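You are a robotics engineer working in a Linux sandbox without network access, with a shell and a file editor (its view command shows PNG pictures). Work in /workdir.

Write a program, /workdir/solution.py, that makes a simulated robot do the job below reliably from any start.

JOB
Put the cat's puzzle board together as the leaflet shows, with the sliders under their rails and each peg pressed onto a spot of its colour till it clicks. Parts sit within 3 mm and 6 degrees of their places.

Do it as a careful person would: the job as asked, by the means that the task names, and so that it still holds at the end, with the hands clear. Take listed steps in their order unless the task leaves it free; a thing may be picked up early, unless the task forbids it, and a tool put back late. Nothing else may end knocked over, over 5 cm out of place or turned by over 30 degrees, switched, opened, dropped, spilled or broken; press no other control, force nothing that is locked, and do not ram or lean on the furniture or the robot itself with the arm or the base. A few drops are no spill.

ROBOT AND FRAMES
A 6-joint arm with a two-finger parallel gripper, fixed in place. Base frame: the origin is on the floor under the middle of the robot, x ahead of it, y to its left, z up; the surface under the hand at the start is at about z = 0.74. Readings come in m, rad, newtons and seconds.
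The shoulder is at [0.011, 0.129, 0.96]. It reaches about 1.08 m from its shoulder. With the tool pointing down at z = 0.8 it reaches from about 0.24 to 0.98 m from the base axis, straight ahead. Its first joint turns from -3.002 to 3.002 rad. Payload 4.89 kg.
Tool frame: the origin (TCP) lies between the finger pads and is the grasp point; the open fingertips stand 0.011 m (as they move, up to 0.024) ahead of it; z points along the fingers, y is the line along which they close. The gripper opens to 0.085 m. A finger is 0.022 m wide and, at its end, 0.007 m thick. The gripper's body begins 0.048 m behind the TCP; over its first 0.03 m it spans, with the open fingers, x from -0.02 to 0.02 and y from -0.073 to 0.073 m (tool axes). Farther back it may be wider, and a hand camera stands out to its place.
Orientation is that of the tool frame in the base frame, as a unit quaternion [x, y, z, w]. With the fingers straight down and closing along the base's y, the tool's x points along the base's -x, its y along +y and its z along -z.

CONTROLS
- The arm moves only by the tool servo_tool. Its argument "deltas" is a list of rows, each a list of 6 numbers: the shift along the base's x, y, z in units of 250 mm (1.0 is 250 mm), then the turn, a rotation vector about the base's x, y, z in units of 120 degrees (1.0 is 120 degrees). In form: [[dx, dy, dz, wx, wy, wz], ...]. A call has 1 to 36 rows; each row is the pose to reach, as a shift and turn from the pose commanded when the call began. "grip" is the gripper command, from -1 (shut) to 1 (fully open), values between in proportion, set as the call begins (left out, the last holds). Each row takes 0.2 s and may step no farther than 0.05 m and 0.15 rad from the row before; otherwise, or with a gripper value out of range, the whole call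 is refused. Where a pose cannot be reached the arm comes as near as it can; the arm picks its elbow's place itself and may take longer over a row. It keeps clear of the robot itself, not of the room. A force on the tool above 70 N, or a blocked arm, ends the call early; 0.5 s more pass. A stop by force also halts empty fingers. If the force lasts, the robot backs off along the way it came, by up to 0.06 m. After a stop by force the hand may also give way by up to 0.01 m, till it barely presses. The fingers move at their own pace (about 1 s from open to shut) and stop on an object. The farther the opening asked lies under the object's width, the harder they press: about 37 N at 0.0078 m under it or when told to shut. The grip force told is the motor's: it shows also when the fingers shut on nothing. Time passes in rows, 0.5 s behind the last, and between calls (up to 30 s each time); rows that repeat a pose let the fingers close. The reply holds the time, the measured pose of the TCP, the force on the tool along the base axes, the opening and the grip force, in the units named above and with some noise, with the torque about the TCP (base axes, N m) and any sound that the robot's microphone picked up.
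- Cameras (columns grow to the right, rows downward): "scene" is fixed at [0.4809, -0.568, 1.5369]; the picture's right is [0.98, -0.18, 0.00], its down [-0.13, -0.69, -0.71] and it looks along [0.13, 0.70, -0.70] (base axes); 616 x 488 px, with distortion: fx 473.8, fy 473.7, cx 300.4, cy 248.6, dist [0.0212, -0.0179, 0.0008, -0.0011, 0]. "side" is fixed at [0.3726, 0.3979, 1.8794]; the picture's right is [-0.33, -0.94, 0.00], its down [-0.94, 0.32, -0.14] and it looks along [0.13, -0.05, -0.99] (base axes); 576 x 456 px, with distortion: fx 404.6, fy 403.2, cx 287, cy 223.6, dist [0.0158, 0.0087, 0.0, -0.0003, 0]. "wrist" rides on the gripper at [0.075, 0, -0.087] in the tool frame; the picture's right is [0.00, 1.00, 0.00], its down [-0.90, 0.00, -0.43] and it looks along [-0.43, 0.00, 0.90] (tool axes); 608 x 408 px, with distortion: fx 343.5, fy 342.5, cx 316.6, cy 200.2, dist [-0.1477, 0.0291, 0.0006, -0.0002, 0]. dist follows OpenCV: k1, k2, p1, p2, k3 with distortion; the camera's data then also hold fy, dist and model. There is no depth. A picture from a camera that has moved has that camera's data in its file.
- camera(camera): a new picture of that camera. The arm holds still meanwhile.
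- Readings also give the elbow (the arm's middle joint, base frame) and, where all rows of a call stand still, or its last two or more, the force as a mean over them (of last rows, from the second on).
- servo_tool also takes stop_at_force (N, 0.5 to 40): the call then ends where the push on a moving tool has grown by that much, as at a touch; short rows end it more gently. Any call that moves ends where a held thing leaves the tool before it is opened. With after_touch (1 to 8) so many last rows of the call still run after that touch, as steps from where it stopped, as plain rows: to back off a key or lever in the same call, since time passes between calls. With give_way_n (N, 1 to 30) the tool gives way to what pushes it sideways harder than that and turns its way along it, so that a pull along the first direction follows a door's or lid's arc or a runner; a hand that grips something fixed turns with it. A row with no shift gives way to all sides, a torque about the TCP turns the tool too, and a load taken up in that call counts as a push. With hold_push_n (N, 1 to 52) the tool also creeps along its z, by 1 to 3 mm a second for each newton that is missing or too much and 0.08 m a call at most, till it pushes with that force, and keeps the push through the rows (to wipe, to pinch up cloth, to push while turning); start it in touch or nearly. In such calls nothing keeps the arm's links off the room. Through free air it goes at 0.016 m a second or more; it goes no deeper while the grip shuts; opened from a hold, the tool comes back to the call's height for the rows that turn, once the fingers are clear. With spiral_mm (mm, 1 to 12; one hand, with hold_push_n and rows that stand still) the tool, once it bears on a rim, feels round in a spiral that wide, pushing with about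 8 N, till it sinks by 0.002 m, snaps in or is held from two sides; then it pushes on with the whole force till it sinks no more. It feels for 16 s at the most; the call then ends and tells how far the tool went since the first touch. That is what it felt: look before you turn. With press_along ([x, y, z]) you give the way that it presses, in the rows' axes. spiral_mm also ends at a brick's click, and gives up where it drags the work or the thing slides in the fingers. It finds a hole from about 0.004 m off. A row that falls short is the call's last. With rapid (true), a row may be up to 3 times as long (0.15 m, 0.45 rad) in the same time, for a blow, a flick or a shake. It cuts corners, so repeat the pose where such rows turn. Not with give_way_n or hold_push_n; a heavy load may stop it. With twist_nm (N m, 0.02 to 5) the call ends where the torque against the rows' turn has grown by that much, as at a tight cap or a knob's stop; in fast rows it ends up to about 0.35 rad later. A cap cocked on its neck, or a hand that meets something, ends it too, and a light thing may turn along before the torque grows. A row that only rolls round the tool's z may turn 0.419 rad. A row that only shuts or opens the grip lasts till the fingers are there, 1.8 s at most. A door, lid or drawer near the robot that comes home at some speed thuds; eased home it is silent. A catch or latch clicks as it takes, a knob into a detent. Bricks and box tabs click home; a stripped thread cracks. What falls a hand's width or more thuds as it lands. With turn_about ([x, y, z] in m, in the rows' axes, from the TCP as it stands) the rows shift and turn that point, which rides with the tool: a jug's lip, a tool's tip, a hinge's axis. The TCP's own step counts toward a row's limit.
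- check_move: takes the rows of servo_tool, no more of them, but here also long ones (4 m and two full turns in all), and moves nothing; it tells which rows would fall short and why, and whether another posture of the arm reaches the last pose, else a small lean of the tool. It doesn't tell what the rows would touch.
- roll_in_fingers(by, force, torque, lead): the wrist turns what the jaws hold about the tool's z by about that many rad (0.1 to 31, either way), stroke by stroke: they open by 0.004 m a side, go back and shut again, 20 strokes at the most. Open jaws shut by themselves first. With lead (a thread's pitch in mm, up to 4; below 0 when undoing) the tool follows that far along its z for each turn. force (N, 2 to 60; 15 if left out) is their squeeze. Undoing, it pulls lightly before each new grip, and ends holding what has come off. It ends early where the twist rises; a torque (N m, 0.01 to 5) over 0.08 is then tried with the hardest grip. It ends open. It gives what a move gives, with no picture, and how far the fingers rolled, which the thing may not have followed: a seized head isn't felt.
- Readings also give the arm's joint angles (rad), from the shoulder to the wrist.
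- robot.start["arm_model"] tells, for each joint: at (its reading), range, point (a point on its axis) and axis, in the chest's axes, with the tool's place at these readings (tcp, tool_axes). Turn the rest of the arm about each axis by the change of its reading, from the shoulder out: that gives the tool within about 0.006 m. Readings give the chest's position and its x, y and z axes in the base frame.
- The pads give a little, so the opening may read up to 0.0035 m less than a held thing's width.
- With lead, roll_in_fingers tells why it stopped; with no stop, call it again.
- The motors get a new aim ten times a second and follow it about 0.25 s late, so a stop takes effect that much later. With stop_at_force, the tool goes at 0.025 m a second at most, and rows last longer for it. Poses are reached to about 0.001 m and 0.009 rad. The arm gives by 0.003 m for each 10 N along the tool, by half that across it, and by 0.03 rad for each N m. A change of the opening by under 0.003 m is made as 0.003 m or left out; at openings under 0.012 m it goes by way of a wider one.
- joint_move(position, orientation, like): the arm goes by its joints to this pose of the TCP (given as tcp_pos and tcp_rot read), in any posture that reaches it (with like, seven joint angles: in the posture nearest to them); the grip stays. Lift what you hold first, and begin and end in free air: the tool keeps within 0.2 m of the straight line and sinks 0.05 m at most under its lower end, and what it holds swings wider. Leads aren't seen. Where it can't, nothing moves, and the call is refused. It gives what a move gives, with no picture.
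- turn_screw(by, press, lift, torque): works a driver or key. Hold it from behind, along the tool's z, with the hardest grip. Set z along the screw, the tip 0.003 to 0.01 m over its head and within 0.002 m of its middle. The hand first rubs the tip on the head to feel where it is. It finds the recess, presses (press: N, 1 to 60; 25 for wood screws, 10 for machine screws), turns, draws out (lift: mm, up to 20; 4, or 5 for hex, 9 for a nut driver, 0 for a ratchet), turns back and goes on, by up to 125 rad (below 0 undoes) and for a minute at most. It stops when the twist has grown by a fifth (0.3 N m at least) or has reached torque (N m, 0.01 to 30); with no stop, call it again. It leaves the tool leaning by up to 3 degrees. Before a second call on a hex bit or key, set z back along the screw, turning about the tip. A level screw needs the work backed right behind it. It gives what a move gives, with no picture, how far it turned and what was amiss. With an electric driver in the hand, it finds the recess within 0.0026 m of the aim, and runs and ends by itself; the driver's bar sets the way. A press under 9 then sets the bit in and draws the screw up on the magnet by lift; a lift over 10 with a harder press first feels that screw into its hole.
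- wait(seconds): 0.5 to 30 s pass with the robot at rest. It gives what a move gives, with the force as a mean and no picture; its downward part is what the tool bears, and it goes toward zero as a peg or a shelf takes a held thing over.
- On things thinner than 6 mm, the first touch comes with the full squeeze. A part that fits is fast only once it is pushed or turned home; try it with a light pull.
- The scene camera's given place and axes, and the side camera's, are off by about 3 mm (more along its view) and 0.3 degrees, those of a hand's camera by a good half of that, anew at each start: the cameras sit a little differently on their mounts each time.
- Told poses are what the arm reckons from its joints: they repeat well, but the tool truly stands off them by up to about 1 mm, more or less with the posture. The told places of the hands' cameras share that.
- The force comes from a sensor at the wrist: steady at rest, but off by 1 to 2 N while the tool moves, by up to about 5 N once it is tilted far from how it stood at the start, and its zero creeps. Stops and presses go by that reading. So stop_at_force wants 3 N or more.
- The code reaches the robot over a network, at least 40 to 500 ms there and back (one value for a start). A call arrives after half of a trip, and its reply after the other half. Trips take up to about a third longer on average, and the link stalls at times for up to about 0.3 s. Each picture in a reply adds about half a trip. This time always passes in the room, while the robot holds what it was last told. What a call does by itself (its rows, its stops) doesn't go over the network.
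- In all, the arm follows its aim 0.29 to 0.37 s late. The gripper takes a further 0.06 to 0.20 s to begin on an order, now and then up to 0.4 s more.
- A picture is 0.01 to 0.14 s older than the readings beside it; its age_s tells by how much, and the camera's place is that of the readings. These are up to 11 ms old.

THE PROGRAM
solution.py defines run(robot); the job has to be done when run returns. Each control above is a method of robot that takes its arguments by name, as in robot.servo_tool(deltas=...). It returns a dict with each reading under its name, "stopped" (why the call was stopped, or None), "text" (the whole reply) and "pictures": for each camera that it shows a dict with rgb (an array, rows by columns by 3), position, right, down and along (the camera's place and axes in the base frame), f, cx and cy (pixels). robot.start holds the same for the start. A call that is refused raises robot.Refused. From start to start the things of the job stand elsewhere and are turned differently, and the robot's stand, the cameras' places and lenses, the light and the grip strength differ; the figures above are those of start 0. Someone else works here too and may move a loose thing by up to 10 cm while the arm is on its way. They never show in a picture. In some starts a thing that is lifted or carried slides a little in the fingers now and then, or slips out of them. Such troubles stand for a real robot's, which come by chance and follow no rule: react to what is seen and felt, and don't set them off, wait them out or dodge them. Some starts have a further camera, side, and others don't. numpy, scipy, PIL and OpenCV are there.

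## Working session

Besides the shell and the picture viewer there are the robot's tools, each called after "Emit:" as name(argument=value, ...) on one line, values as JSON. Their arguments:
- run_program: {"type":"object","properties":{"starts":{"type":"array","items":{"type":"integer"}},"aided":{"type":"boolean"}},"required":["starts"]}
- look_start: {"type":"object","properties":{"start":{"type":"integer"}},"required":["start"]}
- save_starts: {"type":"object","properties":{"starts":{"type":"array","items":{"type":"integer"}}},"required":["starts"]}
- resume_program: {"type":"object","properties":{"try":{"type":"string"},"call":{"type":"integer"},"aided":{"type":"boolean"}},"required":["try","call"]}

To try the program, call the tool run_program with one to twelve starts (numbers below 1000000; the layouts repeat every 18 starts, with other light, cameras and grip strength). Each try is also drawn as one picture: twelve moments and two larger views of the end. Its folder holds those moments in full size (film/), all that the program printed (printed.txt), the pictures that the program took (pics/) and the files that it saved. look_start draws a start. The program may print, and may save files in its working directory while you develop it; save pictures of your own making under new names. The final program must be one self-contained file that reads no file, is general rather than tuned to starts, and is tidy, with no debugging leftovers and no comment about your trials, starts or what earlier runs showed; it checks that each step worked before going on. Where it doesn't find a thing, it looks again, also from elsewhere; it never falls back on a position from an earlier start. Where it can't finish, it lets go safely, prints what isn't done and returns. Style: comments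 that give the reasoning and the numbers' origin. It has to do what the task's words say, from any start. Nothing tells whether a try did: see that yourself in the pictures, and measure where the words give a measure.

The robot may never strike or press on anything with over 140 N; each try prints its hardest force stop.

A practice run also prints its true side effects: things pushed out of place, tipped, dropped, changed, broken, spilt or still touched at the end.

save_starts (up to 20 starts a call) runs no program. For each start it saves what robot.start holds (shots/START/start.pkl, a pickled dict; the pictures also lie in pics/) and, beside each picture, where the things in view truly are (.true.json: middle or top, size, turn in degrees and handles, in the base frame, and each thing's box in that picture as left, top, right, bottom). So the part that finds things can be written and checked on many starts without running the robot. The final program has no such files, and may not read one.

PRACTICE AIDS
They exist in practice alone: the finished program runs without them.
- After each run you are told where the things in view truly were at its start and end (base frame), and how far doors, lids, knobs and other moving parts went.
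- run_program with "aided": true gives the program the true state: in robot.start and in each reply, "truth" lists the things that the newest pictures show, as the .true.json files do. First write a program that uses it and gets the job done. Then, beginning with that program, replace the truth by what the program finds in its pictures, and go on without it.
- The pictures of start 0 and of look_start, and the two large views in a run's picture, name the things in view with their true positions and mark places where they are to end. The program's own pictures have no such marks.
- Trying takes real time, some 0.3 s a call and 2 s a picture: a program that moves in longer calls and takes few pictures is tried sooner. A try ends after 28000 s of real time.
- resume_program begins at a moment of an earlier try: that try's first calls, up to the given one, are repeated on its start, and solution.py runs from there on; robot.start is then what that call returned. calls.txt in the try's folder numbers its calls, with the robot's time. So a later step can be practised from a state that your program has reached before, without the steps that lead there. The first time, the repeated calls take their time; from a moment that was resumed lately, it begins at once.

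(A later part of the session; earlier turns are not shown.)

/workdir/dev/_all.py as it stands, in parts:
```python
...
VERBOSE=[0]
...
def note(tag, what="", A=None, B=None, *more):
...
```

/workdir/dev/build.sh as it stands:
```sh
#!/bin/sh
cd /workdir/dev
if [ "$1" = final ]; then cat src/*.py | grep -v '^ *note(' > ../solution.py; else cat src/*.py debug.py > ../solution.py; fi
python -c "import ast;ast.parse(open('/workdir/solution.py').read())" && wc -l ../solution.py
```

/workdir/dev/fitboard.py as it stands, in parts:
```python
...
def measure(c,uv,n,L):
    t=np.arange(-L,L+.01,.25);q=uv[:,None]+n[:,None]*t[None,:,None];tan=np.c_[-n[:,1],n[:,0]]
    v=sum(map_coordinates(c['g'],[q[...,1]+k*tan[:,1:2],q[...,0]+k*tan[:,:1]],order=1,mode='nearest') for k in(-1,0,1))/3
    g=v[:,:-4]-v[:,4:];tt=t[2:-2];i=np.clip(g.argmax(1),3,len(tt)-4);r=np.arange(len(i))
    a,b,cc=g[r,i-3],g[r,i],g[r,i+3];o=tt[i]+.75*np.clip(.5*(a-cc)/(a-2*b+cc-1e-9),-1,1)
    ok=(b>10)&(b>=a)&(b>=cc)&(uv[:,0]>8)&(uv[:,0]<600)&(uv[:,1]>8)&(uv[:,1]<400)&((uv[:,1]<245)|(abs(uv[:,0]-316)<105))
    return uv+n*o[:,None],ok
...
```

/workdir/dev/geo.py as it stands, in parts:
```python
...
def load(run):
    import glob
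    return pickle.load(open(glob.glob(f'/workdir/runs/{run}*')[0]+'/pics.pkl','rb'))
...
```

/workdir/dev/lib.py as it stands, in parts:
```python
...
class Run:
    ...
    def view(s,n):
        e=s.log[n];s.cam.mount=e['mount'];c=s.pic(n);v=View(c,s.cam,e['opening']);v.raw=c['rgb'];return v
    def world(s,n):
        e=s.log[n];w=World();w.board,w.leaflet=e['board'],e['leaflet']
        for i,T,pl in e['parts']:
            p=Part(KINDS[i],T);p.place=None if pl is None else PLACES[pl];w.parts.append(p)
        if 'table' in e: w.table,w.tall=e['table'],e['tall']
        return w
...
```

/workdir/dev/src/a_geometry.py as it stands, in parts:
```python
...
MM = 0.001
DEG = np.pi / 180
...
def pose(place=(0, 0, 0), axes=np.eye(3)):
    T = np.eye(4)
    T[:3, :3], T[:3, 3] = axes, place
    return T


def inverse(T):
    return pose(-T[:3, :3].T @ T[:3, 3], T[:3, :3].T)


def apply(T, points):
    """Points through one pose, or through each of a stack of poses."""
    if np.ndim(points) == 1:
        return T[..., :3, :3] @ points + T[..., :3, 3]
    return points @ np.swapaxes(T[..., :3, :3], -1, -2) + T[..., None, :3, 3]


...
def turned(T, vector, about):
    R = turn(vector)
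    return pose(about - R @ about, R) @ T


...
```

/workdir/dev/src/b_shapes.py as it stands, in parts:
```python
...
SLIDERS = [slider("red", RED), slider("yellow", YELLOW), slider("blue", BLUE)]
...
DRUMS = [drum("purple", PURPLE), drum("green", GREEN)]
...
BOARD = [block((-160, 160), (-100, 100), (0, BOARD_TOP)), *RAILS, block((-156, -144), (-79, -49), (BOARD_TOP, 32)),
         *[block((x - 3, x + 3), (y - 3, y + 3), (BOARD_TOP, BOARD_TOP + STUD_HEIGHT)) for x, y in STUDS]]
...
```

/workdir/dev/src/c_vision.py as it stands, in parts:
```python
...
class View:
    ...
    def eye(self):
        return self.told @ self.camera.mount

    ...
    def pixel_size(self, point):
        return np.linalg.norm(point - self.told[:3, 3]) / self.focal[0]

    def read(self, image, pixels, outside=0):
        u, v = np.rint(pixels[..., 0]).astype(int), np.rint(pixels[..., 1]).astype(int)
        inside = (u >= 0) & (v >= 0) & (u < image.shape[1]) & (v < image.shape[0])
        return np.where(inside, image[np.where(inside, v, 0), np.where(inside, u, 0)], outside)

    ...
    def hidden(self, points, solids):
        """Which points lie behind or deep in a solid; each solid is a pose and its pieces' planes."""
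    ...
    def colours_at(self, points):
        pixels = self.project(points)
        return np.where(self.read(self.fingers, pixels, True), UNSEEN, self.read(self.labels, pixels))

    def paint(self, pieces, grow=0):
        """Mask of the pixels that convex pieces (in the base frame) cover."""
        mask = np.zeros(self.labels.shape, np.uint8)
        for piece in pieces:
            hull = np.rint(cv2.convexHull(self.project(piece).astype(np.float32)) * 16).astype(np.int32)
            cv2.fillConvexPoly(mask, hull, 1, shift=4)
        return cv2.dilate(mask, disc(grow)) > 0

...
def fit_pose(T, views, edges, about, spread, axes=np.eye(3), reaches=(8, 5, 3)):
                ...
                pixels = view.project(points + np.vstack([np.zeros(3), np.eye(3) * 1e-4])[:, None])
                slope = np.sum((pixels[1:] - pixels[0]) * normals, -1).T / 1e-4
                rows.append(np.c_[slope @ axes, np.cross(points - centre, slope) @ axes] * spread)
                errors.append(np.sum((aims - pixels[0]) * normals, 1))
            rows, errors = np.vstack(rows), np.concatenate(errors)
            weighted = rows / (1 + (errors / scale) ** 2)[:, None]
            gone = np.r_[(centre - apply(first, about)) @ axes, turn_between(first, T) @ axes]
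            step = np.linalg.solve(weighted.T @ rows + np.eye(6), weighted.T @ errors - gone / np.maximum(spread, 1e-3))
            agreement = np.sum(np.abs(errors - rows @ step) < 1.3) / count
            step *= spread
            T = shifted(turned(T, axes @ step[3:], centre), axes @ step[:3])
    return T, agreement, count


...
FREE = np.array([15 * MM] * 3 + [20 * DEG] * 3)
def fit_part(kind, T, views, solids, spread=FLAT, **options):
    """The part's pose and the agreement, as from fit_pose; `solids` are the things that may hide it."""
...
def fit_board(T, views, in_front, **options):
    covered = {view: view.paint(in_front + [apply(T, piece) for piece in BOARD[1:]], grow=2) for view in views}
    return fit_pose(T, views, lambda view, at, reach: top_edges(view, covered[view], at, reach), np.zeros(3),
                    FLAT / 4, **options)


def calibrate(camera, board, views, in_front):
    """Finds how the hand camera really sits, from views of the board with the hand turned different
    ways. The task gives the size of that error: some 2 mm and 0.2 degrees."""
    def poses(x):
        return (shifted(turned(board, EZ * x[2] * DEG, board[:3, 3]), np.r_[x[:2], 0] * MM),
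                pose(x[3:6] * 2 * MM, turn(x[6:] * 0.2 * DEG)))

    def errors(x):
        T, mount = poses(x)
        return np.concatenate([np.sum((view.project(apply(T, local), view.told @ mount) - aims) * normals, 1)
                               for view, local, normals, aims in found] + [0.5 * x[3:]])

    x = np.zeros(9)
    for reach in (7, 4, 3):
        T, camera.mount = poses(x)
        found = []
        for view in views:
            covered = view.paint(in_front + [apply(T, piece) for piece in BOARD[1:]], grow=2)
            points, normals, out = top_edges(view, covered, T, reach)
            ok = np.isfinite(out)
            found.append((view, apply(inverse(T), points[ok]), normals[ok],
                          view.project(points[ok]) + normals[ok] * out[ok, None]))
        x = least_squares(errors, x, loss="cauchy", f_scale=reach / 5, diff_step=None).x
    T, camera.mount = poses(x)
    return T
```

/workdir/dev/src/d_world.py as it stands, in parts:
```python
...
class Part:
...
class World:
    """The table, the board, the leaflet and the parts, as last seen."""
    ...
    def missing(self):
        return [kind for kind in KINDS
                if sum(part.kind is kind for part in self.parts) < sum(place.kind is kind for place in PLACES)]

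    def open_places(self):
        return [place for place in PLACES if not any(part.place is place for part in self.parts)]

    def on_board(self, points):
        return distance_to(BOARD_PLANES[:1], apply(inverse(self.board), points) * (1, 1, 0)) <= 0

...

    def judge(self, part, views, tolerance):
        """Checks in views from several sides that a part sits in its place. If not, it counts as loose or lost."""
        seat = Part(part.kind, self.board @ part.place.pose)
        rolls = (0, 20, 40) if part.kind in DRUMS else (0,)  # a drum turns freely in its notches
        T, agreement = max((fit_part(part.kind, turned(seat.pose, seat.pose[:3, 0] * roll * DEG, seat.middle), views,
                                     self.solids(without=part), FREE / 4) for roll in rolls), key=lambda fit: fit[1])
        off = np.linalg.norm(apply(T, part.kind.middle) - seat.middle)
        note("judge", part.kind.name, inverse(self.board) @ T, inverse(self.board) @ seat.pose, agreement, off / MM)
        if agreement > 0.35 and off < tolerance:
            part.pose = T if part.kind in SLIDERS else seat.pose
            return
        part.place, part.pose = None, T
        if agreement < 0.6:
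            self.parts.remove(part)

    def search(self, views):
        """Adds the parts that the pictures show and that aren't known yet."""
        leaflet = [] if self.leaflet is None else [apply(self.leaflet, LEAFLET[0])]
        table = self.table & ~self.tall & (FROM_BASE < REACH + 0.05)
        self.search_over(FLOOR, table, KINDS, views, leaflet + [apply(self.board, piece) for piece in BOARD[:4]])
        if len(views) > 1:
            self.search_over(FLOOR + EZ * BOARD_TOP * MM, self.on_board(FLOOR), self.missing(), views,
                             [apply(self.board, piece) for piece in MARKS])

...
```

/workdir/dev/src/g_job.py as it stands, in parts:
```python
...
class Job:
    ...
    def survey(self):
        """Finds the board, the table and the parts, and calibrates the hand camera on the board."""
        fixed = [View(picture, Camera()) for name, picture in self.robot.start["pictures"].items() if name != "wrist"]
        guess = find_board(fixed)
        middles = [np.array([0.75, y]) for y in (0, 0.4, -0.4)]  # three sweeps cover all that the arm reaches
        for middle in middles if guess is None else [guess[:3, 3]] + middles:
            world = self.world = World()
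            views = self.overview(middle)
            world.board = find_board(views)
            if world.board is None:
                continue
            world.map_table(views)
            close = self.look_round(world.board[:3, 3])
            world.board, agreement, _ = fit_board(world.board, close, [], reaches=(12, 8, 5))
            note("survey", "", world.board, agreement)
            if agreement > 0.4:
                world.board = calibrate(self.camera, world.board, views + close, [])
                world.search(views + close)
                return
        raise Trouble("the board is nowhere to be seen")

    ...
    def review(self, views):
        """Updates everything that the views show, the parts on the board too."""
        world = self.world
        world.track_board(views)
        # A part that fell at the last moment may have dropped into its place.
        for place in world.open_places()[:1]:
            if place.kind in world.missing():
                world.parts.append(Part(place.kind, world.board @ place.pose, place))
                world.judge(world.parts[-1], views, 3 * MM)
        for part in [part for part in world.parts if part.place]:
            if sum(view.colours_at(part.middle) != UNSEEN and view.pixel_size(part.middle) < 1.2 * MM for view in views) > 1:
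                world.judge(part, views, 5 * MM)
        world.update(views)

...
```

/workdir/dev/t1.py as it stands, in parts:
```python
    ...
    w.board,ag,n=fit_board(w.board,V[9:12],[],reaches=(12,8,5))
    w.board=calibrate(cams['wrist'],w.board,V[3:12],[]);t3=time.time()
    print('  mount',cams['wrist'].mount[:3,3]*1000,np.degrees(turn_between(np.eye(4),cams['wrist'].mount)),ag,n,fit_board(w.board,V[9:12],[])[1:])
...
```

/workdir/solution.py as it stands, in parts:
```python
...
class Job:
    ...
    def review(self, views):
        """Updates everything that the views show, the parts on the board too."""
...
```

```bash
        """The part to take next and its move. If others box it in, one of those has to go first."""
        world, linkage = self.world, self.arm.linkage
        loose = [part for part in world.parts if not part.place]
        wanted = sorted((part for part in loose if part.kind is place.kind),
                        key=lambda part: np.linalg.norm(part.middle - self.arm.pose[:3, 3]) - world.on_board(part.middle))
        for part in wanted:
            move = Planner(linkage, world, part).first_move(place)
            if move:
                return part, move
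        for part in wanted:
            for other in sorted(loose, key=lambda other: np.linalg.norm(other.middle - part.middle))[1:]:
                move = np.linalg.norm(other.middle - part.middle) < 0.15 and Planner(linkage, world, other).clearing_move()
                if move and not world.in_track(other):
                    return other, move
        raise Trouble(f"no {place.kind.name} can be " + ("got at" if wanted else "found"))

    def advance(self, place):
        """Makes one move towards filling a place."""
        world = self.world
        part, move = self.choose(place)
        note("move", part.kind.name, move)
        seat = inverse(world.board) @ move.end
        self.pick(part, move)
        if not move.last:
            self.set_down(move.end)
            return
        (self.slide_in if part.kind in SLIDERS else self.sink_in)(place, seat)
        views = self.look_round(part.middle, 0.19, (-50, 50))
        part.place = place
        world.track_board(views)
        world.judge(part, views, 4 * MM)
        if not part.place:
            raise Trouble(f"the {part.kind.name} doesn't sit in its place")

    def work(self):
        self.survey()
        world, setbacks = self.world, Counter()
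        if world.missing():
            self.doubt = world.board[:3, 3]
        for _ in range(8 * len(PLACES)):  # a part takes one to three moves if nothing goes wrong
            place = next(iter(world.open_places()), None)
            try:
                if self.doubt is not None:
                    self.look_again()
                elif world.held:
                    self.put_aside()
                elif place:
                    self.advance(place)
                else:
                    self.review(self.look_round(world.board[:3, 3], 0.3))
                    if not world.open_places():
                        return
            except Trouble as why:
                print("Setback:", why)
                self.doubt = self.arm.pose[:3, 3]
                setbacks[place] += 1
                if setbacks[place] > SETBACKS:
                    raise

    def leave(self):
        """Ends with the jaws empty and the hand well above everything."""
        arm = self.arm
        if self.world.held:
            try:
                self.put_aside()
            except Trouble:
                arm.feel(shifted(arm.aim, EZ * (TABLE - arm.aim[2, 3])), force=5)
                arm.set_jaws(min(arm.opening + PLAY, OPEN))
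        arm.rise(max(OVERHEAD - arm.pose[2, 3], 0))


def run(robot):
    job = Job(robot)
    for stage in job.work, job.leave:
        try:
            stage()
        except Trouble as why:
            print("Stopped:", why)
    left = [place.kind.name for place in job.world.open_places()]
    print("Not put in: " + ", ".join(left) if left else "The puzzle is put together.")
E
sed -i 's/^from collections import namedtuple/from collections import Counter, namedtuple/' src/a_geometry.py
python - <<'E'
f='/workdir/dev/src/g_job.py';s=open(f).read()
s=s.replace("found = arm.pose[2, 3] < max(home[2, 3] + place.way[2] - 2.5 * MM, first - 3 * MM) - (first > home[2, 3] + 0.1) ","found = arm.pose[2, 3] < home[2, 3] + max(place.way[2] - 8 * MM, 3.5 * MM) or first - arm.pose[2, 3] > 0.6 * place.way[2]")
open(f,'w').write(s)
E
cat > debug.py <<'E'


# ======== development only ========
import pickle as _pk
np.set_printoptions(precision=1, suppress=True, linewidth=200)
_LOG = []
_STATE = {"t": 0, "n": 0, "job": None, "truth": {}}
_tilt = lambda T, s=-1: round(float(np.degrees(np.arccos(np.clip(s * T[2, 2], -1, 1)))))


def note(tag, what="", A=None, B=None, *more):
    r = lambda ms: [round(float(m), 2) for m in ms]
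    if isinstance(A, Move):
        print(f"\n== {what} t={_STATE['t']} call {_STATE['n']} cost {A.cost:.1f} w {A.width*1000:.0f} tilt {_tilt(A.start@A.grip)}>{_tilt(A.end@A.grip)} last {A.last} at {np.round(A.start[:3,3]*1000)}")
    elif A is not None and np.ndim(B) == 2:
        print(f"  # {tag} {what} d={(A[:3,3]-B[:3,3])*1000} r={np.degrees(turn_between(B,A))}", *r(more))
    elif A is not None:
        print(f"  # {tag} {what} at {A[:3,3]*1000} tilt {_tilt(A,1)}", *r((B,) + more))
    else:
        print("  #", tag, what)


def _same(kind, t):
    return all(x in t["name"] for x in kind.name.split()) and not (kind is CUP and "cover" in t["name"])


class _Spy:
    def __init__(s, r):
        s.r, s.start, s.Refused = r, r.start, r.Refused

    def __getattr__(s, name):
        f = getattr(s.r, name)

        def call(**k):
            try:
                r = f(**k)
            except s.r.Refused as e:
                print("  REFUSED", e)
                raise
            _STATE["n"] += 1
            j = _STATE["job"]
            if name == "camera":
                w = j.world
                _LOG.append(dict(n=_STATE["n"], cam=k["camera"], opening=j.arm.opening, truth=r.get("truth"), board=w.board, mount=j.camera.mount,
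                                 leaflet=w.leaflet, parts=[(KINDS.index(p.kind), p.pose, PLACES.index(p.place) if p.place else None) for p in w.parts],
                                 held=(KINDS.index(w.held.kind), j.hold) if w.held else None, held_i=w.parts.index(w.held) if w.held else None))
                _pk.dump(_LOG, open("log.pkl", "wb"))
                _pk.dump((np.packbits(w.table), np.packbits(w.tall)), open("maps.pkl", "wb"))
                print(f"  {_STATE['n']} picture")
                if w.held and r.get("truth"):
                    T = j.arm.pose @ j.hold
                    c = apply(T, w.held.kind.middle)
                    ts = [t for t in r["truth"] if _same(w.held.kind, t)]
                    if ts:
                        t = min(ts, key=lambda t: np.linalg.norm(c - t["centre"]))
                        print(f"  # TRUE held {w.held.kind.name} d={(t['centre']-c)*1000} in tool {(t['centre']-c)@j.arm.pose[:3,:3]*1000} tilt {t['tilt']} for {_tilt(T,1)}")
            else:
                _STATE["t"] = r["time"]
                known = ("time", "tcp_", "ft_force", "wrist_torque", "opening", "finger_force", "joint", "elbow", "chest", "truth")
                extra = " | ".join(l for l in r["text"].splitlines() if not l.startswith(known))[:330]
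                if "heard" in extra and "keys" not in _STATE:
                    _STATE["keys"] = 1
                    print("  KEYS", list(r), r.get("heard"))
                o = {a: (round(b, 2) if isinstance(b, float) else b) for a, b in k.items() if a not in ("deltas", "press_along")}
                print(f"  {_STATE['n']} t={r['time']} rows {len(k.get('deltas', []))} {o or ''} p={np.array(r['tcp_pos'])*1000} F={r['ft_force']} o={r['opening']*1000:.1f}/{r['finger_force']} {extra}")
            return r
        return call


_init = Job.__init__


def _spy_init(self, robot):
    _STATE["job"] = self
    _init(self, _Spy(robot))


Job.__init__ = _spy_init
E
sed -i "s|^_src=.*|_src=''.join(open(f).read() for f in sorted(glob.glob('/workdir/dev/src/*.py')))+'\\\\nVERBOSE=[0]\\\\n'+open('/workdir/dev/debug.py').read().split('def _same')[0].replace('r = lambda ms','if not VERBOSE[0]: return\\\\n    r = lambda ms')|" lib.py
./build.sh; python -c "
from lib import *"
cat > t2.py <<'E'
from lib import *
def loadw(s):
    d=pickle.load(open(f'/workdir/dev/world{s}.pkl','rb'));w=World()
    w.board,w.leaflet,w.table,w.tall=d['board'],d['leaflet'],d['table'],d['tall'];w.parts=[Part(KINDS[i],T) for i,T in d['parts']]
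    return w
tilt=lambda T:int(round(np.degrees(np.arccos(min(1,-T[2,2])))))
def route(L,w,p,pl):
    txt=''
    for it in range(5):
        m=Planner(L,w,p).first_move(pl)
        if m is None: txt+=f' NONE@{p.middle[:2]}';break
        txt+=f' [{m.cost:.1f} w{m.width*1000:.0f} t{tilt(m.start@m.grip)}>{tilt(m.end@m.grip)} sp{L.solve(m.start@m.grip)[1]*1000:.0f}]'
        p.pose=T=m.end
        if m.last: p.place=pl;break
        if p.kind.squat and T[2,2]>0.7: p.pose=p.kind.lying(turn(swing_to(T[:3, 2], EZ)) @ T[:3, :3], np.r_[p.middle[:2], TABLE])
    return txt
if __name__=='__main__':
  t0=time.time();print([(k.name,len(grips(k)[0])) for k in KINDS],time.time()-t0)
  for s in map(int,sys.argv[1:]):
    w=loadw(s);L=Linkage(pickle.load(open(f'/workdir/shots/{s}/start.pkl','rb')));n=0;t0=time.time();out=[]
    for pl in PLACES:
        goal=w.board@pl.pose
        cands=sorted([p for p in w.parts if p.kind is pl.kind and not p.place],key=lambda p:np.linalg.norm(p.middle-goal[:3,3]))
        txt=pl.kind.name+':'
        for p in cands:
            txt+=route(L,w,p,pl)
            if p.place: break
        if txt.count('[')!=(2 if pl.kind in PEGS else 1) or 'NONE' in txt or '>0' not in txt: out.append(txt)
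    print(s,round(time.time()-t0),'s\n  '+'\n  '.join(out))
E
cat > t3.py <<'E'
from t2 import *
s=17;L=Linkage(pickle.load(open(f'/workdir/shots/{s}/start.pkl','rb')))
for kind in [SLIDERS[0],PIN,UPRIGHT,CUP,COVER]:
    for r,rest in enumerate(kind.rests[1:]):
        for hd in (10,100):
            w=loadw(s);p=[p for p in w.parts if p.kind is kind][0];pl=[q for q in PLACES if q.kind is kind][0]
            p.pose=kind.lying(turn(EZ*hd*DEG)@rest,np.array([0.62,0.5,TABLE]));t0=time.time()
            print(kind.name,r,hd,route(L,w,p,pl),round(time.time()-t0),flush=True)
E
(python t3.py > v/t3.txt 2>&1 &) ; timeout 550 python t2.py 4 14 9 7; cat v/t3.txt
```

```text
1621 ../solution.py
[('red slider', 2738), ('yellow slider', 2738), ('blue slider', 2738), ('stop pin', 436), ('teal peg', 624), ('orange peg', 612), ('upright', 1086), ('purple drum', 488), ('green drum', 488), ('cup', 294), ('cover', 210)] 3.69878888130188
4 14 s
  teal peg: [9.3 w30 t50>50 sp6] [3.5 w22 t50>50 sp172] [0.3 w22 t0>0 sp172]
  teal peg: [5.6 w22 t0>0 sp28] [3.5 w22 t50>50 sp319] [0.3 w22 t0>0 sp163]
14 15 s
  red slider: [0.8 w19 t10>10 sp23]
  teal peg: [5.5 w22 t0>0 sp72] [3.4 w22 t50>50 sp123] [0.2 w22 t0>0 sp210]
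  teal peg: [6.9 w22 t50>50 sp6] [3.5 w22 t50>50 sp73] [0.3 w22 t0>0 sp210]
  orange peg: [5.1 w22 t4>4 sp45] [3.0 w22 t44>50 sp96] [0.1 w21 t0>0 sp277]
  upright: [2.4 w14 t30>30 sp27] [0.0 w14 t0>0 sp275]
9 16 s
  red slider: [2.9 w19 t30>30 sp12] [0.2 w19 t0>0 sp279]
  blue slider: [1.3 w19 t20>20 sp21]
  teal peg: [5.6 w22 t10>10 sp52] [3.5 w22 t50>50 sp90] [0.3 w22 t0>0 sp299]
  orange peg: [6.6 w59 t20>5 sp103] [3.0 w22 t44>50 sp114] [0.1 w21 t0>0 sp224]
  upright: [0.7 w14 t10>10 sp11]
  cup: [0.6 w46 t10>10 sp14]
7 16 s
  teal peg: [5.5 w22 t0>0 sp347] [3.4 w22 t50>50 sp280] [0.2 w22 t0>0 sp319]
  teal peg: [5.6 w22 t0>0 sp156] [3.5 w22 t50>50 sp80] [0.3 w22 t0>0 sp210]
  orange peg: [5.5 w22 t6>6 sp62] [3.0 w22 t44>50 sp56] [0.1 w21 t0>0 sp245]
  orange peg: [5.1 w22 t6>6 sp30] [3.0 w22 t44>50 sp56] [0.1 w21 t0>0 sp245]
  upright: [0.7 w14 t10>10 sp9]
  purple drum: [2.6 w79 t10>10 sp21] [0.1 w44 t0>0 sp319]
red slider 0 10  [4.0 w50 t40>40 sp247] [0.3 w19 t0>0 sp214] 5
red slider 0 100  [4.0 w50 t30>50 sp57] [0.3 w19 t0>0 sp214] 3
red slider 1 10  [4.1 w40 t39>50 sp20] [0.3 w19 t0>0 sp220] 3
red slider 1 100  [6.2 w40 t1>1 sp176] [4.1 w40 t39>50 sp45] [0.3 w19 t0>0 sp220] 6
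red slider 2 10  [6.4 w40 t30>21 sp50] [4.1 w40 t39>50 sp40] [0.3 w19 t0>0 sp220] 6
red slider 2 100  [6.3 w50 t30>30 sp51] [3.9 w50 t40>40 sp35] [0.3 w19 t0>0 sp220] 6
stop pin 0 10  [3.7 w18 t50>40 sp304] [0.3 w18 t0>0 sp218] 3
stop pin 0 100  [3.8 w18 t40>50 sp254] [0.3 w18 t0>0 sp218] 2
upright 0 10  [5.5 w44 t0>0 sp174] [3.5 w44 t40>50 sp31] [0.0 w14 t0>0 sp210] 2
upright 0 100  [5.6 w44 t0>0 sp175] [3.5 w44 t40>50 sp31] [0.0 w14 t0>0 sp210] 2
upright 1 10  [3.0 w14 t40>50 sp252] [0.1 w14 t0>0 sp210] 1
upright 1 100  [3.3 w14 t40>50 sp6] [0.1 w14 t0>0 sp210] 1
cup 0 10  [3.1 w46 t40>50 sp9] [0.1 w46 t0>0 sp210] 2
cup 0 100  [4.9 w46 t0>0 sp176] [3.0 w46 t40>50 sp25] [0.1 w46 t0>0 sp212] 2
cup 1 10  [5.7 w46 t50>40 sp39] [3.0 w46 t40>50 sp25] [0.1 w46 t0>0 sp212] 2
cup 1 100  [5.7 w46 t50>40 sp39] [3.0 w46 t40>50 sp25] [0.1 w46 t0>0 sp212] 2
cover 0 10  [4.2 w50 t40>50 sp15] [0.1 w19 t0>0 sp211] 1
cover 0 100  [6.3 w50 t0>0 sp179] [4.1 w50 t40>50 sp31] [0.1 w19 t0>0 sp220] 2
cover 1 10  [6.5 w50 t30>20 sp38] [4.1 w50 t40>50 sp31] [0.1 w19 t0>0 sp220] 2
cover 1 100  [6.5 w50 t30>20 sp38] [4.1 w50 t40>50 sp31] [0.1 w19 t0>0 sp220] 2
```

```bash
cd /workdir/dev; sed -i 's|apply(inverse(self.board), points) \* (1, 1, 0)) <= 0|apply(inverse(self.board), points) * (1, 1, 0) + EZ * MM) < 0|' src/d_world.py; ./build.sh; python -m pyflakes ../solution.py 2>/dev/null | head; timeout 500 python t1.py 5 13 2>&1 | cut -c1-400
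cat > t0.py <<'E'
from lib import *
R=Run('007_start17');VERBOSE[0]=1
w=R.world(540);d=pickle.load(open('world17.pkl','rb'));w.table,w.tall=d['table'],d['tall']
V=[R.view(n) for n in (532,540)]
j=Job.__new__(Job);j.world=w
t0=time.time();j.review(V);print(time.time()-t0,w.missing(),len(w.open_places()))
E
python t0.py
```

```text
1621 ../solution.py
5 rough [0. 0.] 3.0
  mount [ 0.284 -0.96  -5.899] [-0.364 -0.163 -0.046] 0.3687150837988827 1074 (np.float64(0.9694811800610377), 983)
  times [2.5 2.1 0.2 3.1 5.5] 19 [] [1.054 0.162]
   ['board d=[ 0.1  0.2 -0.5] yaw -93.79/-94.0']
13 rough [-4.  0.] 0.0
  mount [-0.52   1.84   0.516] [-0.04   0.106  0.278] 0.5249294449670743 1063 (np.float64(0.9869477911646586), 996)
  times [ 2.5  2.1  0.2  3.1 10.2] 19 [] [ 0.99 -0.07]
   ['board d=[ 0.7  0.5 -0.5] yaw 84.19/84.0']
  # board  d=[ 0.853 -1.805  0.   ] r=[0.    0.    0.385] 1.0 84.0
  # judge blue slider d=[0. 0. 0.] r=[0. 0. 0.] 0.0 0.0
  # judge stop pin d=[-6.53   1.708 -4.529] r=[2.707 5.806 0.   ] 0.91 6.45
  # judge teal peg d=[-0.846  0.357 -0.603] r=[-0.414 -1.151 -0.   ] 0.89 1.42
  # judge teal peg d=[-0.25   0.218 -0.114] r=[-0.182 -0.157 -0.   ] 0.98 0.42
  # judge orange peg d=[-5.123  4.457  1.116] r=[5.139 5.517 0.   ] 0.88 3.11
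  # judge upright d=[-0.847 -6.516 -0.93 ] r=[-5.382  0.383 -0.795] 0.47 2.82
  # judge purple drum d=[-0.748 15.046  6.702] r=[49.125 -3.256 -1.462] 0.97 2.01
  # judge cup d=[0. 0. 0.] r=[-0. -0.  0.] 0.0 0.0
  # judge cover d=[ 0.032  1.656 -0.72 ] r=[ 0.42  -0.312  0.   ] 0.59 1.71
  # judge cover d=[-1.486 -1.347  1.288] r=[-8.826 -0.005 -0.   ] 0.49 2.08
  # board  d=[-0.039  0.007  0.   ] r=[0.    0.    0.003] 0.84 104.0
  # new blue slider at [610.528  29.517 764.   ] tilt 0 0.65 0.95 1.0
0.6987481117248535 [<_all.Kind object at 0x7f25d157fe50>] 3
```

```bash
cd /workdir/dev; python - <<'E'
def sub(f,a,b,n=1):
    s=open(f).read(); assert s.count(a)>=1,(f,a); open(f,'w').write(s.replace(a,b,n))
f='src/d_world.py';s=open(f).read()
a=s.index('    def judge');b=s.index('    def search(self')
s=s[:a]+'''    def measure(self, part, views):
        """Fits a part that should be in its place: its pose, the agreement and how far off its middle is."""
        seat = Part(part.kind, self.board @ part.place.pose)
        rolls = (0, 20, 40) if part.kind in DRUMS else (0,)  # a drum turns freely in its notches
        T, agreement = max((fit_part(part.kind, turned(seat.pose, seat.pose[:3, 0] * roll * DEG, seat.middle), views,
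                                     self.solids(without=part), FREE / 4) for roll in rolls), key=lambda fit: fit[1])
        off = np.linalg.norm(apply(T, part.kind.middle) - seat.middle)
        note("judge", part.kind.name, inverse(self.board) @ T, inverse(self.board) @ seat.pose, agreement, off / MM)
        return T, agreement, off

    def confirm(self, part, views):
        """Keeps a part in its place only if close views show it there; if not, it counts as loose or lost."""
        T, agreement, off = self.measure(part, views)
        if agreement > 0.35 and off < 4 * MM:
            part.pose = T if part.kind in SLIDERS else self.board @ part.place.pose
        elif agreement > 0.6:
            part.place, part.pose = None, T
        else:
            part.place = None
            self.parts.remove(part)

    def recheck(self, part, views):
        """Takes a part off its place only if the views show that it has left it."""
        probes, solids = apply(part.pose, part.kind.probes), self.solids(without=part)
        labels = np.array([np.where(view.hidden(probes, solids), UNSEEN, view.colours_at(probes)) for view in views])
        seen = labels != UNSEEN
        if np.sum(seen.mean(1) > 0.3) < 2:
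            return
        _, agreement, off = self.measure(part, views)
        note("share", round(part.kind.own[labels[seen]].mean(), 2))
        if part.kind.own[labels[seen]].mean() < 0.25 or (agreement > 0.6 and off > 6 * MM):
            self.parts.remove(part)

'''+s[b:]
open(f,'w').write(s)
f='src/g_job.py'
sub(f,'''                world.judge(world.parts[-1], views, 3 * MM)
        for part in [part for part in world.parts if part.place]:
            if sum(view.colours_at(part.middle) != UNSEEN and view.pixel_size(part.middle) < 1.2 * MM for view in views) > 1:
                world.judge(part, views, 5 * MM)
''','''                world.confirm(world.parts[-1], views)
        for part in [part for part in world.parts if part.place]:
            world.recheck(part, [view for view in views if view.pixel_size(part.middle) < 1.2 * MM])
''')
sub(f,"world.judge(part, views, 4 * MM)","world.confirm(part, views)")
sub(f,'''            world.board, agreement, _ = fit_board(world.board, close, [], reaches=(12, 8, 5))
            note("survey", "", world.board, agreement)
            if agreement > 0.4:
                world.board = calibrate(self.camera, world.board, views + close, [])
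''','''            rough = fit_board(world.board, close, [], reaches=(12, 8, 5))[0]
            world.board = calibrate(self.camera, rough, views + close)
            note("survey", "", world.board, fit_board(world.board, close, [])[1], *self.camera.mount[:3, 3] / MM)
            if fit_board(world.board, close, [])[1] > 0.7:
''')
sub(f,"            world = self.world = World()\n","            self.camera.mount = np.eye(4)\n            world = self.world = World()\n")
sub('src/d_world.py',"        if np.sum(seen.mean(1) > 0.3) < 2:","        if len(views) < 2 or np.sum(seen.mean(1) > 0.3) < 2:")
f='src/c_vision.py'
sub(f,"def calibrate(camera, board, views, in_front):","def calibrate(camera, board, views):")
sub(f,'''            covered = view.paint(in_front + [apply(T, piece) for piece in BOARD[1:]], grow=2)
            points, normals, out''','''            covered = view.paint([apply(T, piece) for piece in BOARD[1:]], grow=2)
            points, normals, out''')
sub('t1.py',"V[3:12],[]);t3","V[3:12]);t3")
E
./build.sh; python t0.py
```

```text
1639 ../solution.py
  # board  d=[ 0.853 -1.805  0.   ] r=[0.    0.    0.385] 1.0 84.0
  # judge blue slider d=[0. 0. 0.] r=[0. 0. 0.] 0.0 0.0
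  # share 0.96
  # judge stop pin d=[-6.53   1.708 -4.529] r=[2.707 5.806 0.   ] 0.91 6.45
  # share 0.48
  # judge teal peg d=[-0.846  0.357 -0.603] r=[-0.414 -1.151 -0.   ] 0.89 1.42
  # share 0.9
  # judge teal peg d=[-0.25   0.218 -0.114] r=[-0.182 -0.157 -0.   ] 0.98 0.42
  # share 0.97
  # judge orange peg d=[-5.123  4.457  1.116] r=[5.139 5.517 0.   ] 0.88 3.11
  # share 0.88
  # judge upright d=[-0.847 -6.516 -0.93 ] r=[-5.382  0.383 -0.795] 0.47 2.82
  # share 1.0
  # judge purple drum d=[ 0.633 -2.238  0.629] r=[-6.705  0.095  0.15 ] 0.98 0.83
  # share 0.96
  # judge cover d=[ 0.032  1.656 -0.72 ] r=[ 0.42  -0.312  0.   ] 0.59 1.71
  # share 0.96
  # judge cover d=[-1.486 -1.347  1.288] r=[-8.826 -0.005 -0.   ] 0.49 2.08
  # share 1.0
  # board  d=[-0.007 -0.018  0.   ] r=[0.    0.    0.005] 0.77 114.0
  # new stop pin at [635.944 -21.406 773.   ] tilt 90 0.11 0.48 1.0
0.7217836380004883 [<_all.Kind object at 0x7efe66935a70>] 1
```

```bash
cd /workdir/dev; sed -i 's|agreement = np.sum(np.abs(errors - rows @ step) < 1.3) / count|agreement = np.sum(np.abs(errors - rows @ step) < 1.3) / max(count, 40)  # a few points prove little|' src/c_vision.py; ./build.sh; python t0.py | grep -A1 pin
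cat > rep.py <<'E'
import sys,glob,re
for d in sorted(glob.glob(f'/workdir/runs/{sys.argv[1]}_start*'),key=lambda d:int(d.split('start')[1])):
    L=open(d+'/printed.txt').read().splitlines()
    ts=[l for l in L if ' t=' in l]
    print('##',d.split('/')[-1],'moves',sum(l.startswith('==') for l in L),re.search(r't=\S+',ts[-1])[0] if ts else '', 'snaps',sum('heard: snap' in l for l in L),'heads',sum('# head pressed' in l for l in L))
    cur='';n=''
    for l in L:
        if l.startswith('=='): cur=l.split(' t=')[0][3:]
        m=re.match(r'  (\d+) ',l)
        if m: n=m[1]
        if l.startswith(('Setback','Stopped','Not put','The puzzle','Trace','  REFUSED')) or 'Error' in l: print('   ',n,cur,'|',l[:170])
E
```

```text
1639 ../solution.py
  # judge stop pin d=[-6.53   1.708 -4.529] r=[2.707 5.806 0.   ] 0.91 6.45
  # share 0.48
--
  # new stop pin at [635.944 -21.406 773.   ] tilt 90 0.11 0.48 1.0
0.7149450778961182 [<_all.Kind object at 0x7f472c215a70>] 1
```

Emit:
run_program(starts=[0,1,3,8,11,15,4,7,9,14], aided=true)

```text
start 0: the program ran to its end; ended at 2179 s after 1040 calls; force stops 0; side effects: none; picture: runs/008_start0/film.png
truly, at the start (base frame, m): puzzle board middle [0.756, 0.275, 0.758], turned 95.0 degrees; red slider middle [0.635, -0.235, 0.753], turned 100.0 degrees; yellow slider middle [0.592, -0.073, 0.753], turned -174.0 degrees; blue slider middle [0.534, 0.01, 0.753], turned 111.0 degrees; stop pin middle [0.561, 0.211, 0.761], turned -42.0 degrees; notched upright middle [0.777, 0.518, 0.782], turned 13.0 degrees; notched upright middle [0.833, 0.574, 0.782], turned -147.0 degrees; notched upright middle [0.681, 0.526, 0.782], turned -60.0 degrees; green treat drum middle [0.6, 0.543, 0.759], turned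 -66.0 degrees; purple treat drum middle [0.668, 0.645, 0.759], turned -11.0 degrees; treat cup middle [0.589, 0.363, 0.758], turned -66.0 degrees; cup cover middle [0.681, -0.024, 0.755], turned -8.0 degrees; treat cup middle [0.511, 0.659, 0.758], turned -171.0 degrees; cup cover middle [0.556, 0.115, 0.755], turned -109.0 degrees; tall orange peg middle [0.824, 0.049, 0.75], turned -28.0 degrees; short teal peg middle [0.777, -0.183, 0.75], turned -145.0 degrees
truly, at the end (base frame, m): puzzle board middle [0.754, 0.276, 0.758], turned 95.0 degrees; red slider middle [0.827, 0.179, 0.777], turned 95.0 degrees; yellow slider middle [0.822, 0.229, 0.777], turned -85.0 degrees; blue slider middle [0.817, 0.279, 0.777], turned 95.0 degrees; stop pin middle [0.813, 0.329, 0.768], turned -37.0 degrees; notched upright middle [0.702, 0.142, 0.789], turned -85.0 degrees; notched upright middle [0.687, 0.306, 0.789], turned 95.0 degrees; notched upright middle [0.694, 0.224, 0.789], turned -85.0 degrees; green treat drum middle [0.699, 0.183, 0.819], turned 95.0 degrees; purple treat drum middle [0.691, 0.264, 0.819], turned 95.0 degrees; treat cup middle [0.68, 0.387, 0.765], turned -132.0 degrees; cup cover middle [0.681, -0.024, 0.755], turned -8.0 degrees; treat cup middle [0.735, -0.002, 0.763], turned 52.0 degrees; cup cover middle [0.556, 0.115, 0.755], turned -109.0 degrees; tall orange peg middle [0.757, 0.215, 0.794], turned -103.0 degrees; short teal peg middle [0.747, 0.326, 0.781], turned 70.0 degrees
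1, -1.26]
  1021 t=2142.9 rows 2  p=[682.9 391.3 801.9] F=[0.1, 0.2, -0.7] o=55.9/0.0 
  1022 t=2144.5 rows 3 {'stop_at_force': 7} p=[682.2 391.8 791.2] F=[1.1, 0.3, -0.6] o=55.9/0.0 
  1023 t=2146.2 rows 1 {'grip': -0.01} p=[682.2 391.8 791.4] F=[1.3, 0.2, -0.7] o=45.6/17.2 mean force: [1.15, 0.17, -0.49]
  1024 t=2147.6 rows 2  p=[682.3 391.7 836.4] F=[-0.1, 0.3, -1.6] o=45.6/17.7 
  1025 t=2150.8 rows 11  p=[682.5 388.  846.1] F=[0.2, -0.1, -0.9] o=45.6/16.8 
  1026 picture
  # TRUE held cup d=[-0.3 -0.9  8.2] in tool [ 0.6 -0.8 -8.2] tilt 7 for 0
  # in hand cup d=[-0.5 -0.6 -8.1] r=[ 1. -5.  0.] 0.26
  # board  d=[-3.3 -0.6  0. ] r=[0. 0. 0.] 0.7 124.0
  # new cup at [762. 450. 776.] tilt 180 0.0 0.11 0.0
  1027 t=2152.6 rows 1  p=[679.5 387.5 830. ] F=[0.0, 0.3, -0.5] o=45.6/16.9 
  1028 t=2155.0 rows 9 {'stop_at_force': 6} p=[680.  387.1 807.3] F=[3.3, 0.1, 0.2] o=45.6/16.7 stopped in row 8: the force on the tool changed by as much as was asked; the commanded pose now lies on the row's line, as far along as the tool got
  # touch  d=[1.2 0.  8. ] r=[-0.  0. -0.]
  1029 t=2159.8 rows 10 {'hold_push_n': 10, 'spiral_mm': 3} p=[681.3 387.2 790.6] F=[0.9, 0.8, 0.5] o=45.1/16.5 mean force: [2.91, 1.57, 4.42] | the tool went since the first touch: [0.0016, -0.0004, -0.0166] | stopped in row 10: it sank and bears again, or is held from two sides; the commanded pose is now the measured one
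  # pushed  d=[ 2.5  0.1 -8.7] r=[-0.  0. -0.]
  1030 t=2161.4 rows 1 {'grip': 0.34} p=[681.4 387.1 790.5] F=[0.8, 0.1, -0.7] o=57.1/0.0 mean force: [0.68, 0.23, -0.54]
  1031 t=2162.7 rows 2  p=[681.5 387.4 815.1] F=[0.7, -0.5, -1.7] o=57.1/0.1 
  1032 t=2164.1 rows 2  p=[681.1 386.9 860. ] F=[0.3, 0.2, -1.1] o=57.1/0.0 
  1033 t=2166.3 rows 6 {'grip': 1.0} p=[676.6 382.3 867.2] F=[0.3, 0.7, -1.0] o=85.2/0.0 
  1034 t=2167.7 rows 2  p=[676.8 381.5 841.4] F=[0.4, 0.7, -0.3] o=85.2/0.0 
  1035 picture
  1036 t=2169.4 rows 1  p=[676.8 381.6 851.2] F=[0.7, 0.2, -1.5] o=85.2/0.1 
  1037 t=2173.4 rows 15 {'grip': 1.0} p=[677.3 392.6 851.6] F=[0.4, 0.5, -1.1] o=85.2/0.2 
  1038 t=2174.7 rows 2  p=[676.4 392.8 840.9] F=[0.1, 0.7, 0.0] o=85.2/0.0 
  1039 picture
  # board  d=[1.6 0.4 0. ] r=[ 0.   0.  -0.2] 0.56 233.0
  # judge cup d=[ -1.8 -10.9  -3.9] r=[-18.2   2.4   0. ] 0.47 7.2
Setback: the cup doesn't sit in its place
Stopped: the cup doesn't sit in its place
  1040 t=2178.7 rows 12  p=[ 676.4  392.6 1079.5] F=[0.5, 0.3, -1.1] o=85.2/0.1 
Not put in: cup, cup, cover, cover

start 1: the program ran to its end; ended at 1288 s after 753 calls; force stops 0; side effects: none; picture: runs/008_start1/film.png
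truly, at the start (base frame, m): puzzle board middle [0.809, 0.105, 0.758], turned -90.0 degrees; red slider middle [0.634, -0.208, 0.753], turned 26.0 degrees; yellow slider middle [0.905, -0.272, 0.753], turned -180.0 degrees; blue slider middle [0.745, -0.29, 0.753], turned 54.0 degrees; stop pin middle [0.698, -0.214, 0.761], turned 78.0 degrees; notched upright middle [0.852, 0.47, 0.782], turned -180.0 degrees; notched upright middle [0.661, 0.302, 0.782], turned 123.0 degrees; notched upright middle [0.78, 0.397, 0.782], turned 179.0 degrees; green treat drum middle [0.971, 0.377, 0.759], turned -42.0 degrees; purple treat drum middle [0.903, 0.57, 0.759], turned 144.0 degrees; treat cup middle [0.869, 0.396, 0.758], turned 112.0 degrees; cup cover middle [0.654, -0.338, 0.755], turned 80.0 degrees; treat cup middle [0.649, 0.231, 0.758], turned 38.0 degrees; cup cover middle [0.821, -0.252, 0.755], turned 2.0 degrees; tall orange peg middle [0.618, 0.013, 0.75], turned 15.0 degrees; short teal peg middle [0.872, -0.101, 0.75], turned -96.0 degrees
truly, at the end (base frame, m): puzzle board middle [0.803, 0.104, 0.758], turned -92.0 degrees; red slider middle [0.744, 0.211, 0.777], turned 88.0 degrees; yellow slider middle [0.742, 0.16, 0.777], turned -92.0 degrees; blue slider middle [0.74, 0.11, 0.777], turned 88.0 degrees; stop pin middle [0.737, 0.059, 0.768], turned 106.0 degrees; notched upright middle [0.866, 0.065, 0.789], turned 88.0 degrees; notched upright middle [0.872, 0.229, 0.789], turned 88.0 degrees; notched upright middle [0.869, 0.147, 0.789], turned 88.0 degrees; green treat drum middle [0.87, 0.188, 0.819], turned -92.0 degrees; purple treat drum middle [0.867, 0.106, 0.82], turned -92.0 degrees; treat cup middle [0.861, -0.017, 0.765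], turned 80.0 degrees; cup cover middle [0.796, -0.014, 0.791], turned 107.0 degrees; treat cup middle [0.797, -0.014, 0.765], turned 5.0 degrees; cup cover middle [0.86, -0.017, 0.791], turned 14.0 degrees; tall orange peg middle [0.808, 0.165, 0.793], turned 121.0 degrees; short teal peg middle [0.809, 0.202, 0.781], turned -155.0 degrees
long as the tool got
  # touch  d=[ 0.1  0.  -1.2] r=[ 0. -0.  0.]
  740 t=1266.7 rows 1 {'grip': -0.28} p=[796.6 -14.7 814.5] F=[-0.4, 0.5, 0.1] o=30.0/0.1 mean force: [-0.58, 0.5, 0.42]
  741 t=1267.8 rows 2  p=[796.9 -14.6 840. ] F=[-0.1, 0.7, 0.0] o=30.0/0.1 
  742 t=1268.7 rows 1  p=[796.6 -14.6 863.6] F=[-0.1, 0.2, 0.4] o=30.0/0.1 
  743 t=1270.6 rows 6 {'grip': 1.0} p=[791.5  -9.8 875.8] F=[-0.4, 0.5, -0.3] o=85.1/0.1 
  744 picture
  745 t=1274.5 rows 15 {'grip': 1.0} p=[792.1 -20.  875.2] F=[-0.6, 0.7, 0.0] o=85.1/0.0 
  746 picture
  # board  d=[-0.3  0.2  0. ] r=[0. 0. 0.] 0.83 175.0
  # judge cover d=[ 0.  -0.2 -0.7] r=[ 0.5 -0.9 -0. ] 0.66 0.81
  747 t=1277.3 rows 9 {'grip': 1.0} p=[798.3  49.7 924.2] F=[-0.4, 0.9, 0.5] o=85.1/0.1 
  748 picture
  749 t=1280.8 rows 13 {'grip': 1.0} p=[749.  103.4 924. ] F=[-0.1, 0.1, -0.2] o=85.1/0.0 
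  750 picture
  751 t=1284.5 rows 14 {'grip': 1.0} p=[798.3 157.  923.5] F=[-0.7, 0.5, -0.1] o=85.1/0.1 
  752 picture
  # board  d=[-0.1 -0.   0. ] r=[ 0.   0.  -0.1] 0.9 196.0
  # judge cover d=[ 0.4  0.5 -0.6] r=[-0.8  0.3  0. ] 0.73 1.05
  # share 1.0
  # judge cover d=[-0.   0.1 -0.3] r=[-0.2  1.3  0. ] 0.83 0.44
  # share 1.0
  # judge upright d=[-0.6  0.1  0.2] r=[-0.3  0.3  0.1] 0.75 0.47
  # share 0.88
  # judge upright d=[ 4.4 -1.9  1.1] r=[-1.3 -3.4 -0.1] 0.61 2.35
  # share 0.84
  # judge green drum d=[0.9 2.8 0.2] r=[ 9.9 -0.7 -0.3] 0.75 0.81
  # share 0.9
  # judge purple drum d=[0.  3.3 1.5] r=[11.6  0.7  1. ] 0.77 1.24
  # share 0.92
  # judge orange peg d=[ 0.1 -0.2  1.1] r=[-0.  -0.4 -0. ] 0.96 1.09
  # share 0.92
  # judge orange peg d=[-0.4  0.3  1.1] r=[ 0.5  0.6 -0. ] 0.81 1.07
  # share 0.92
  # judge teal peg d=[-0.1  0.2  0. ] r=[0.4 0.5 0. ] 0.92 0.12
  # share 0.97
  # judge teal peg d=[0.2 0.1 0.8] r=[ 1.  -0.2  0. ] 0.82 0.88
  # share 0.86
  # judge teal peg d=[-0.1  0.3  0.4] r=[ 0.8  0.3 -0. ] 0.92 0.41
  # share 0.95
  # judge red slider d=[-0.1 -0.3  2.9] r=[ 2.6 -4.5 -1.2] 0.84 3.2
  # share 0.98
  # judge yellow slider d=[0.5 3.6 0.9] r=[ 0.9  4.4 -0. ] 0.92 3.83
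  # share 0.97
  # judge blue slider d=[-1.2  0.3  0.9] r=[-1.3 -6.5 -0.9] 0.86 2.82
  # share 0.99
  # judge orange peg d=[-0.2  0.2  1.1] r=[-0.1 -0.6 -0. ] 0.82 1.18
  # share 0.9
  # judge stop pin d=[ 0.6 -0.1  0.1] r=[-0.7 -1.2 -0. ] 0.65 0.23
  # share 0.35
  # board  d=[0. 0. 0.] r=[ 0.  0. -0.] 0.9 198.0
  753 t=1288.0 rows 8  p=[ 798.3  157.2 1080.8] F=[-0.5, 0.1, 0.5] o=85.1/0.0 
The puzzle is put together.

start 3: the program ran to its end; ended at 1313 s after 641 calls; force stops 0; side effects: none; picture: runs/008_start3/film.png
truly, at the start (base frame, m): puzzle board middle [0.84, 0.046, 0.758], turned 92.0 degrees; red slider middle [0.947, -0.208, 0.753], turned -70.0 degrees; yellow slider middle [0.682, -0.084, 0.753], turned -126.0 degrees; blue slider middle [0.846, -0.32, 0.753], turned 17.0 degrees; stop pin middle [0.781, -0.356, 0.761], turned 140.0 degrees; notched upright middle [0.743, 0.33, 0.782], turned -92.0 degrees; notched upright middle [0.684, 0.391, 0.782], turned -81.0 degrees; notched upright middle [0.884, 0.282, 0.782], turned -8.0 degrees; green treat drum middle [0.874, 0.363, 0.759], turned 41.0 degrees; purple treat drum middle [0.827, 0.488, 0.759], turned 90.0 degrees; treat cup middle [0.677, 0.063, 0.758], turned 65.0 degrees; cup cover middle [0.948, -0.375, 0.755], turned 31.0 degrees; treat cup middle [0.67, 0.271, 0.758], turned 90.0 degrees; cup cover middle [0.841, -0.471, 0.755], turned 72.0 degrees; tall orange peg middle [0.996, 0.007, 0.75], turned -22.0 degrees; short teal peg middle [0.831, -0.158, 0.75], turned 87.0 degrees
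truly, at the end (base frame, m): puzzle board middle [0.836, 0.045, 0.758], turned 91.0 degrees; red slider middle [0.903, -0.057, 0.777], turned -89.0 degrees; yellow slider middle [0.901, -0.007, 0.777], turned -88.0 degrees; blue slider middle [0.9, 0.044, 0.777], turned 91.0 degrees; stop pin middle [0.9, 0.094, 0.768], turned 171.0 degrees; notched upright middle [0.773, -0.003, 0.789], turned -89.0 degrees; notched upright middle [0.772, 0.079, 0.789], turned -89.0 degrees; notched upright middle [0.775, -0.085, 0.789], turned -89.0 degrees; green treat drum middle [0.773, -0.045, 0.819], turned -89.0 degrees; purple treat drum middle [0.773, 0.037, 0.819], turned -89.0 degrees; treat cup middle [0.772, 0.161, 0.765], turned 66.0 degrees; cup cover middle [0.772, 0.161, 0.791], turned 62.0 degrees; treat cup middle [0.836, 0.162, 0.765], turned 77.0 degrees; cup cover middle [0.835, 0.162, 0.791], turned 118.0 degrees; tall orange peg middle [0.837, -0.091, 0.793], turned 139.0 degrees; short teal peg middle [0.836, -0.053, 0.781], turned -150.0 degrees
, as far along as the tool got
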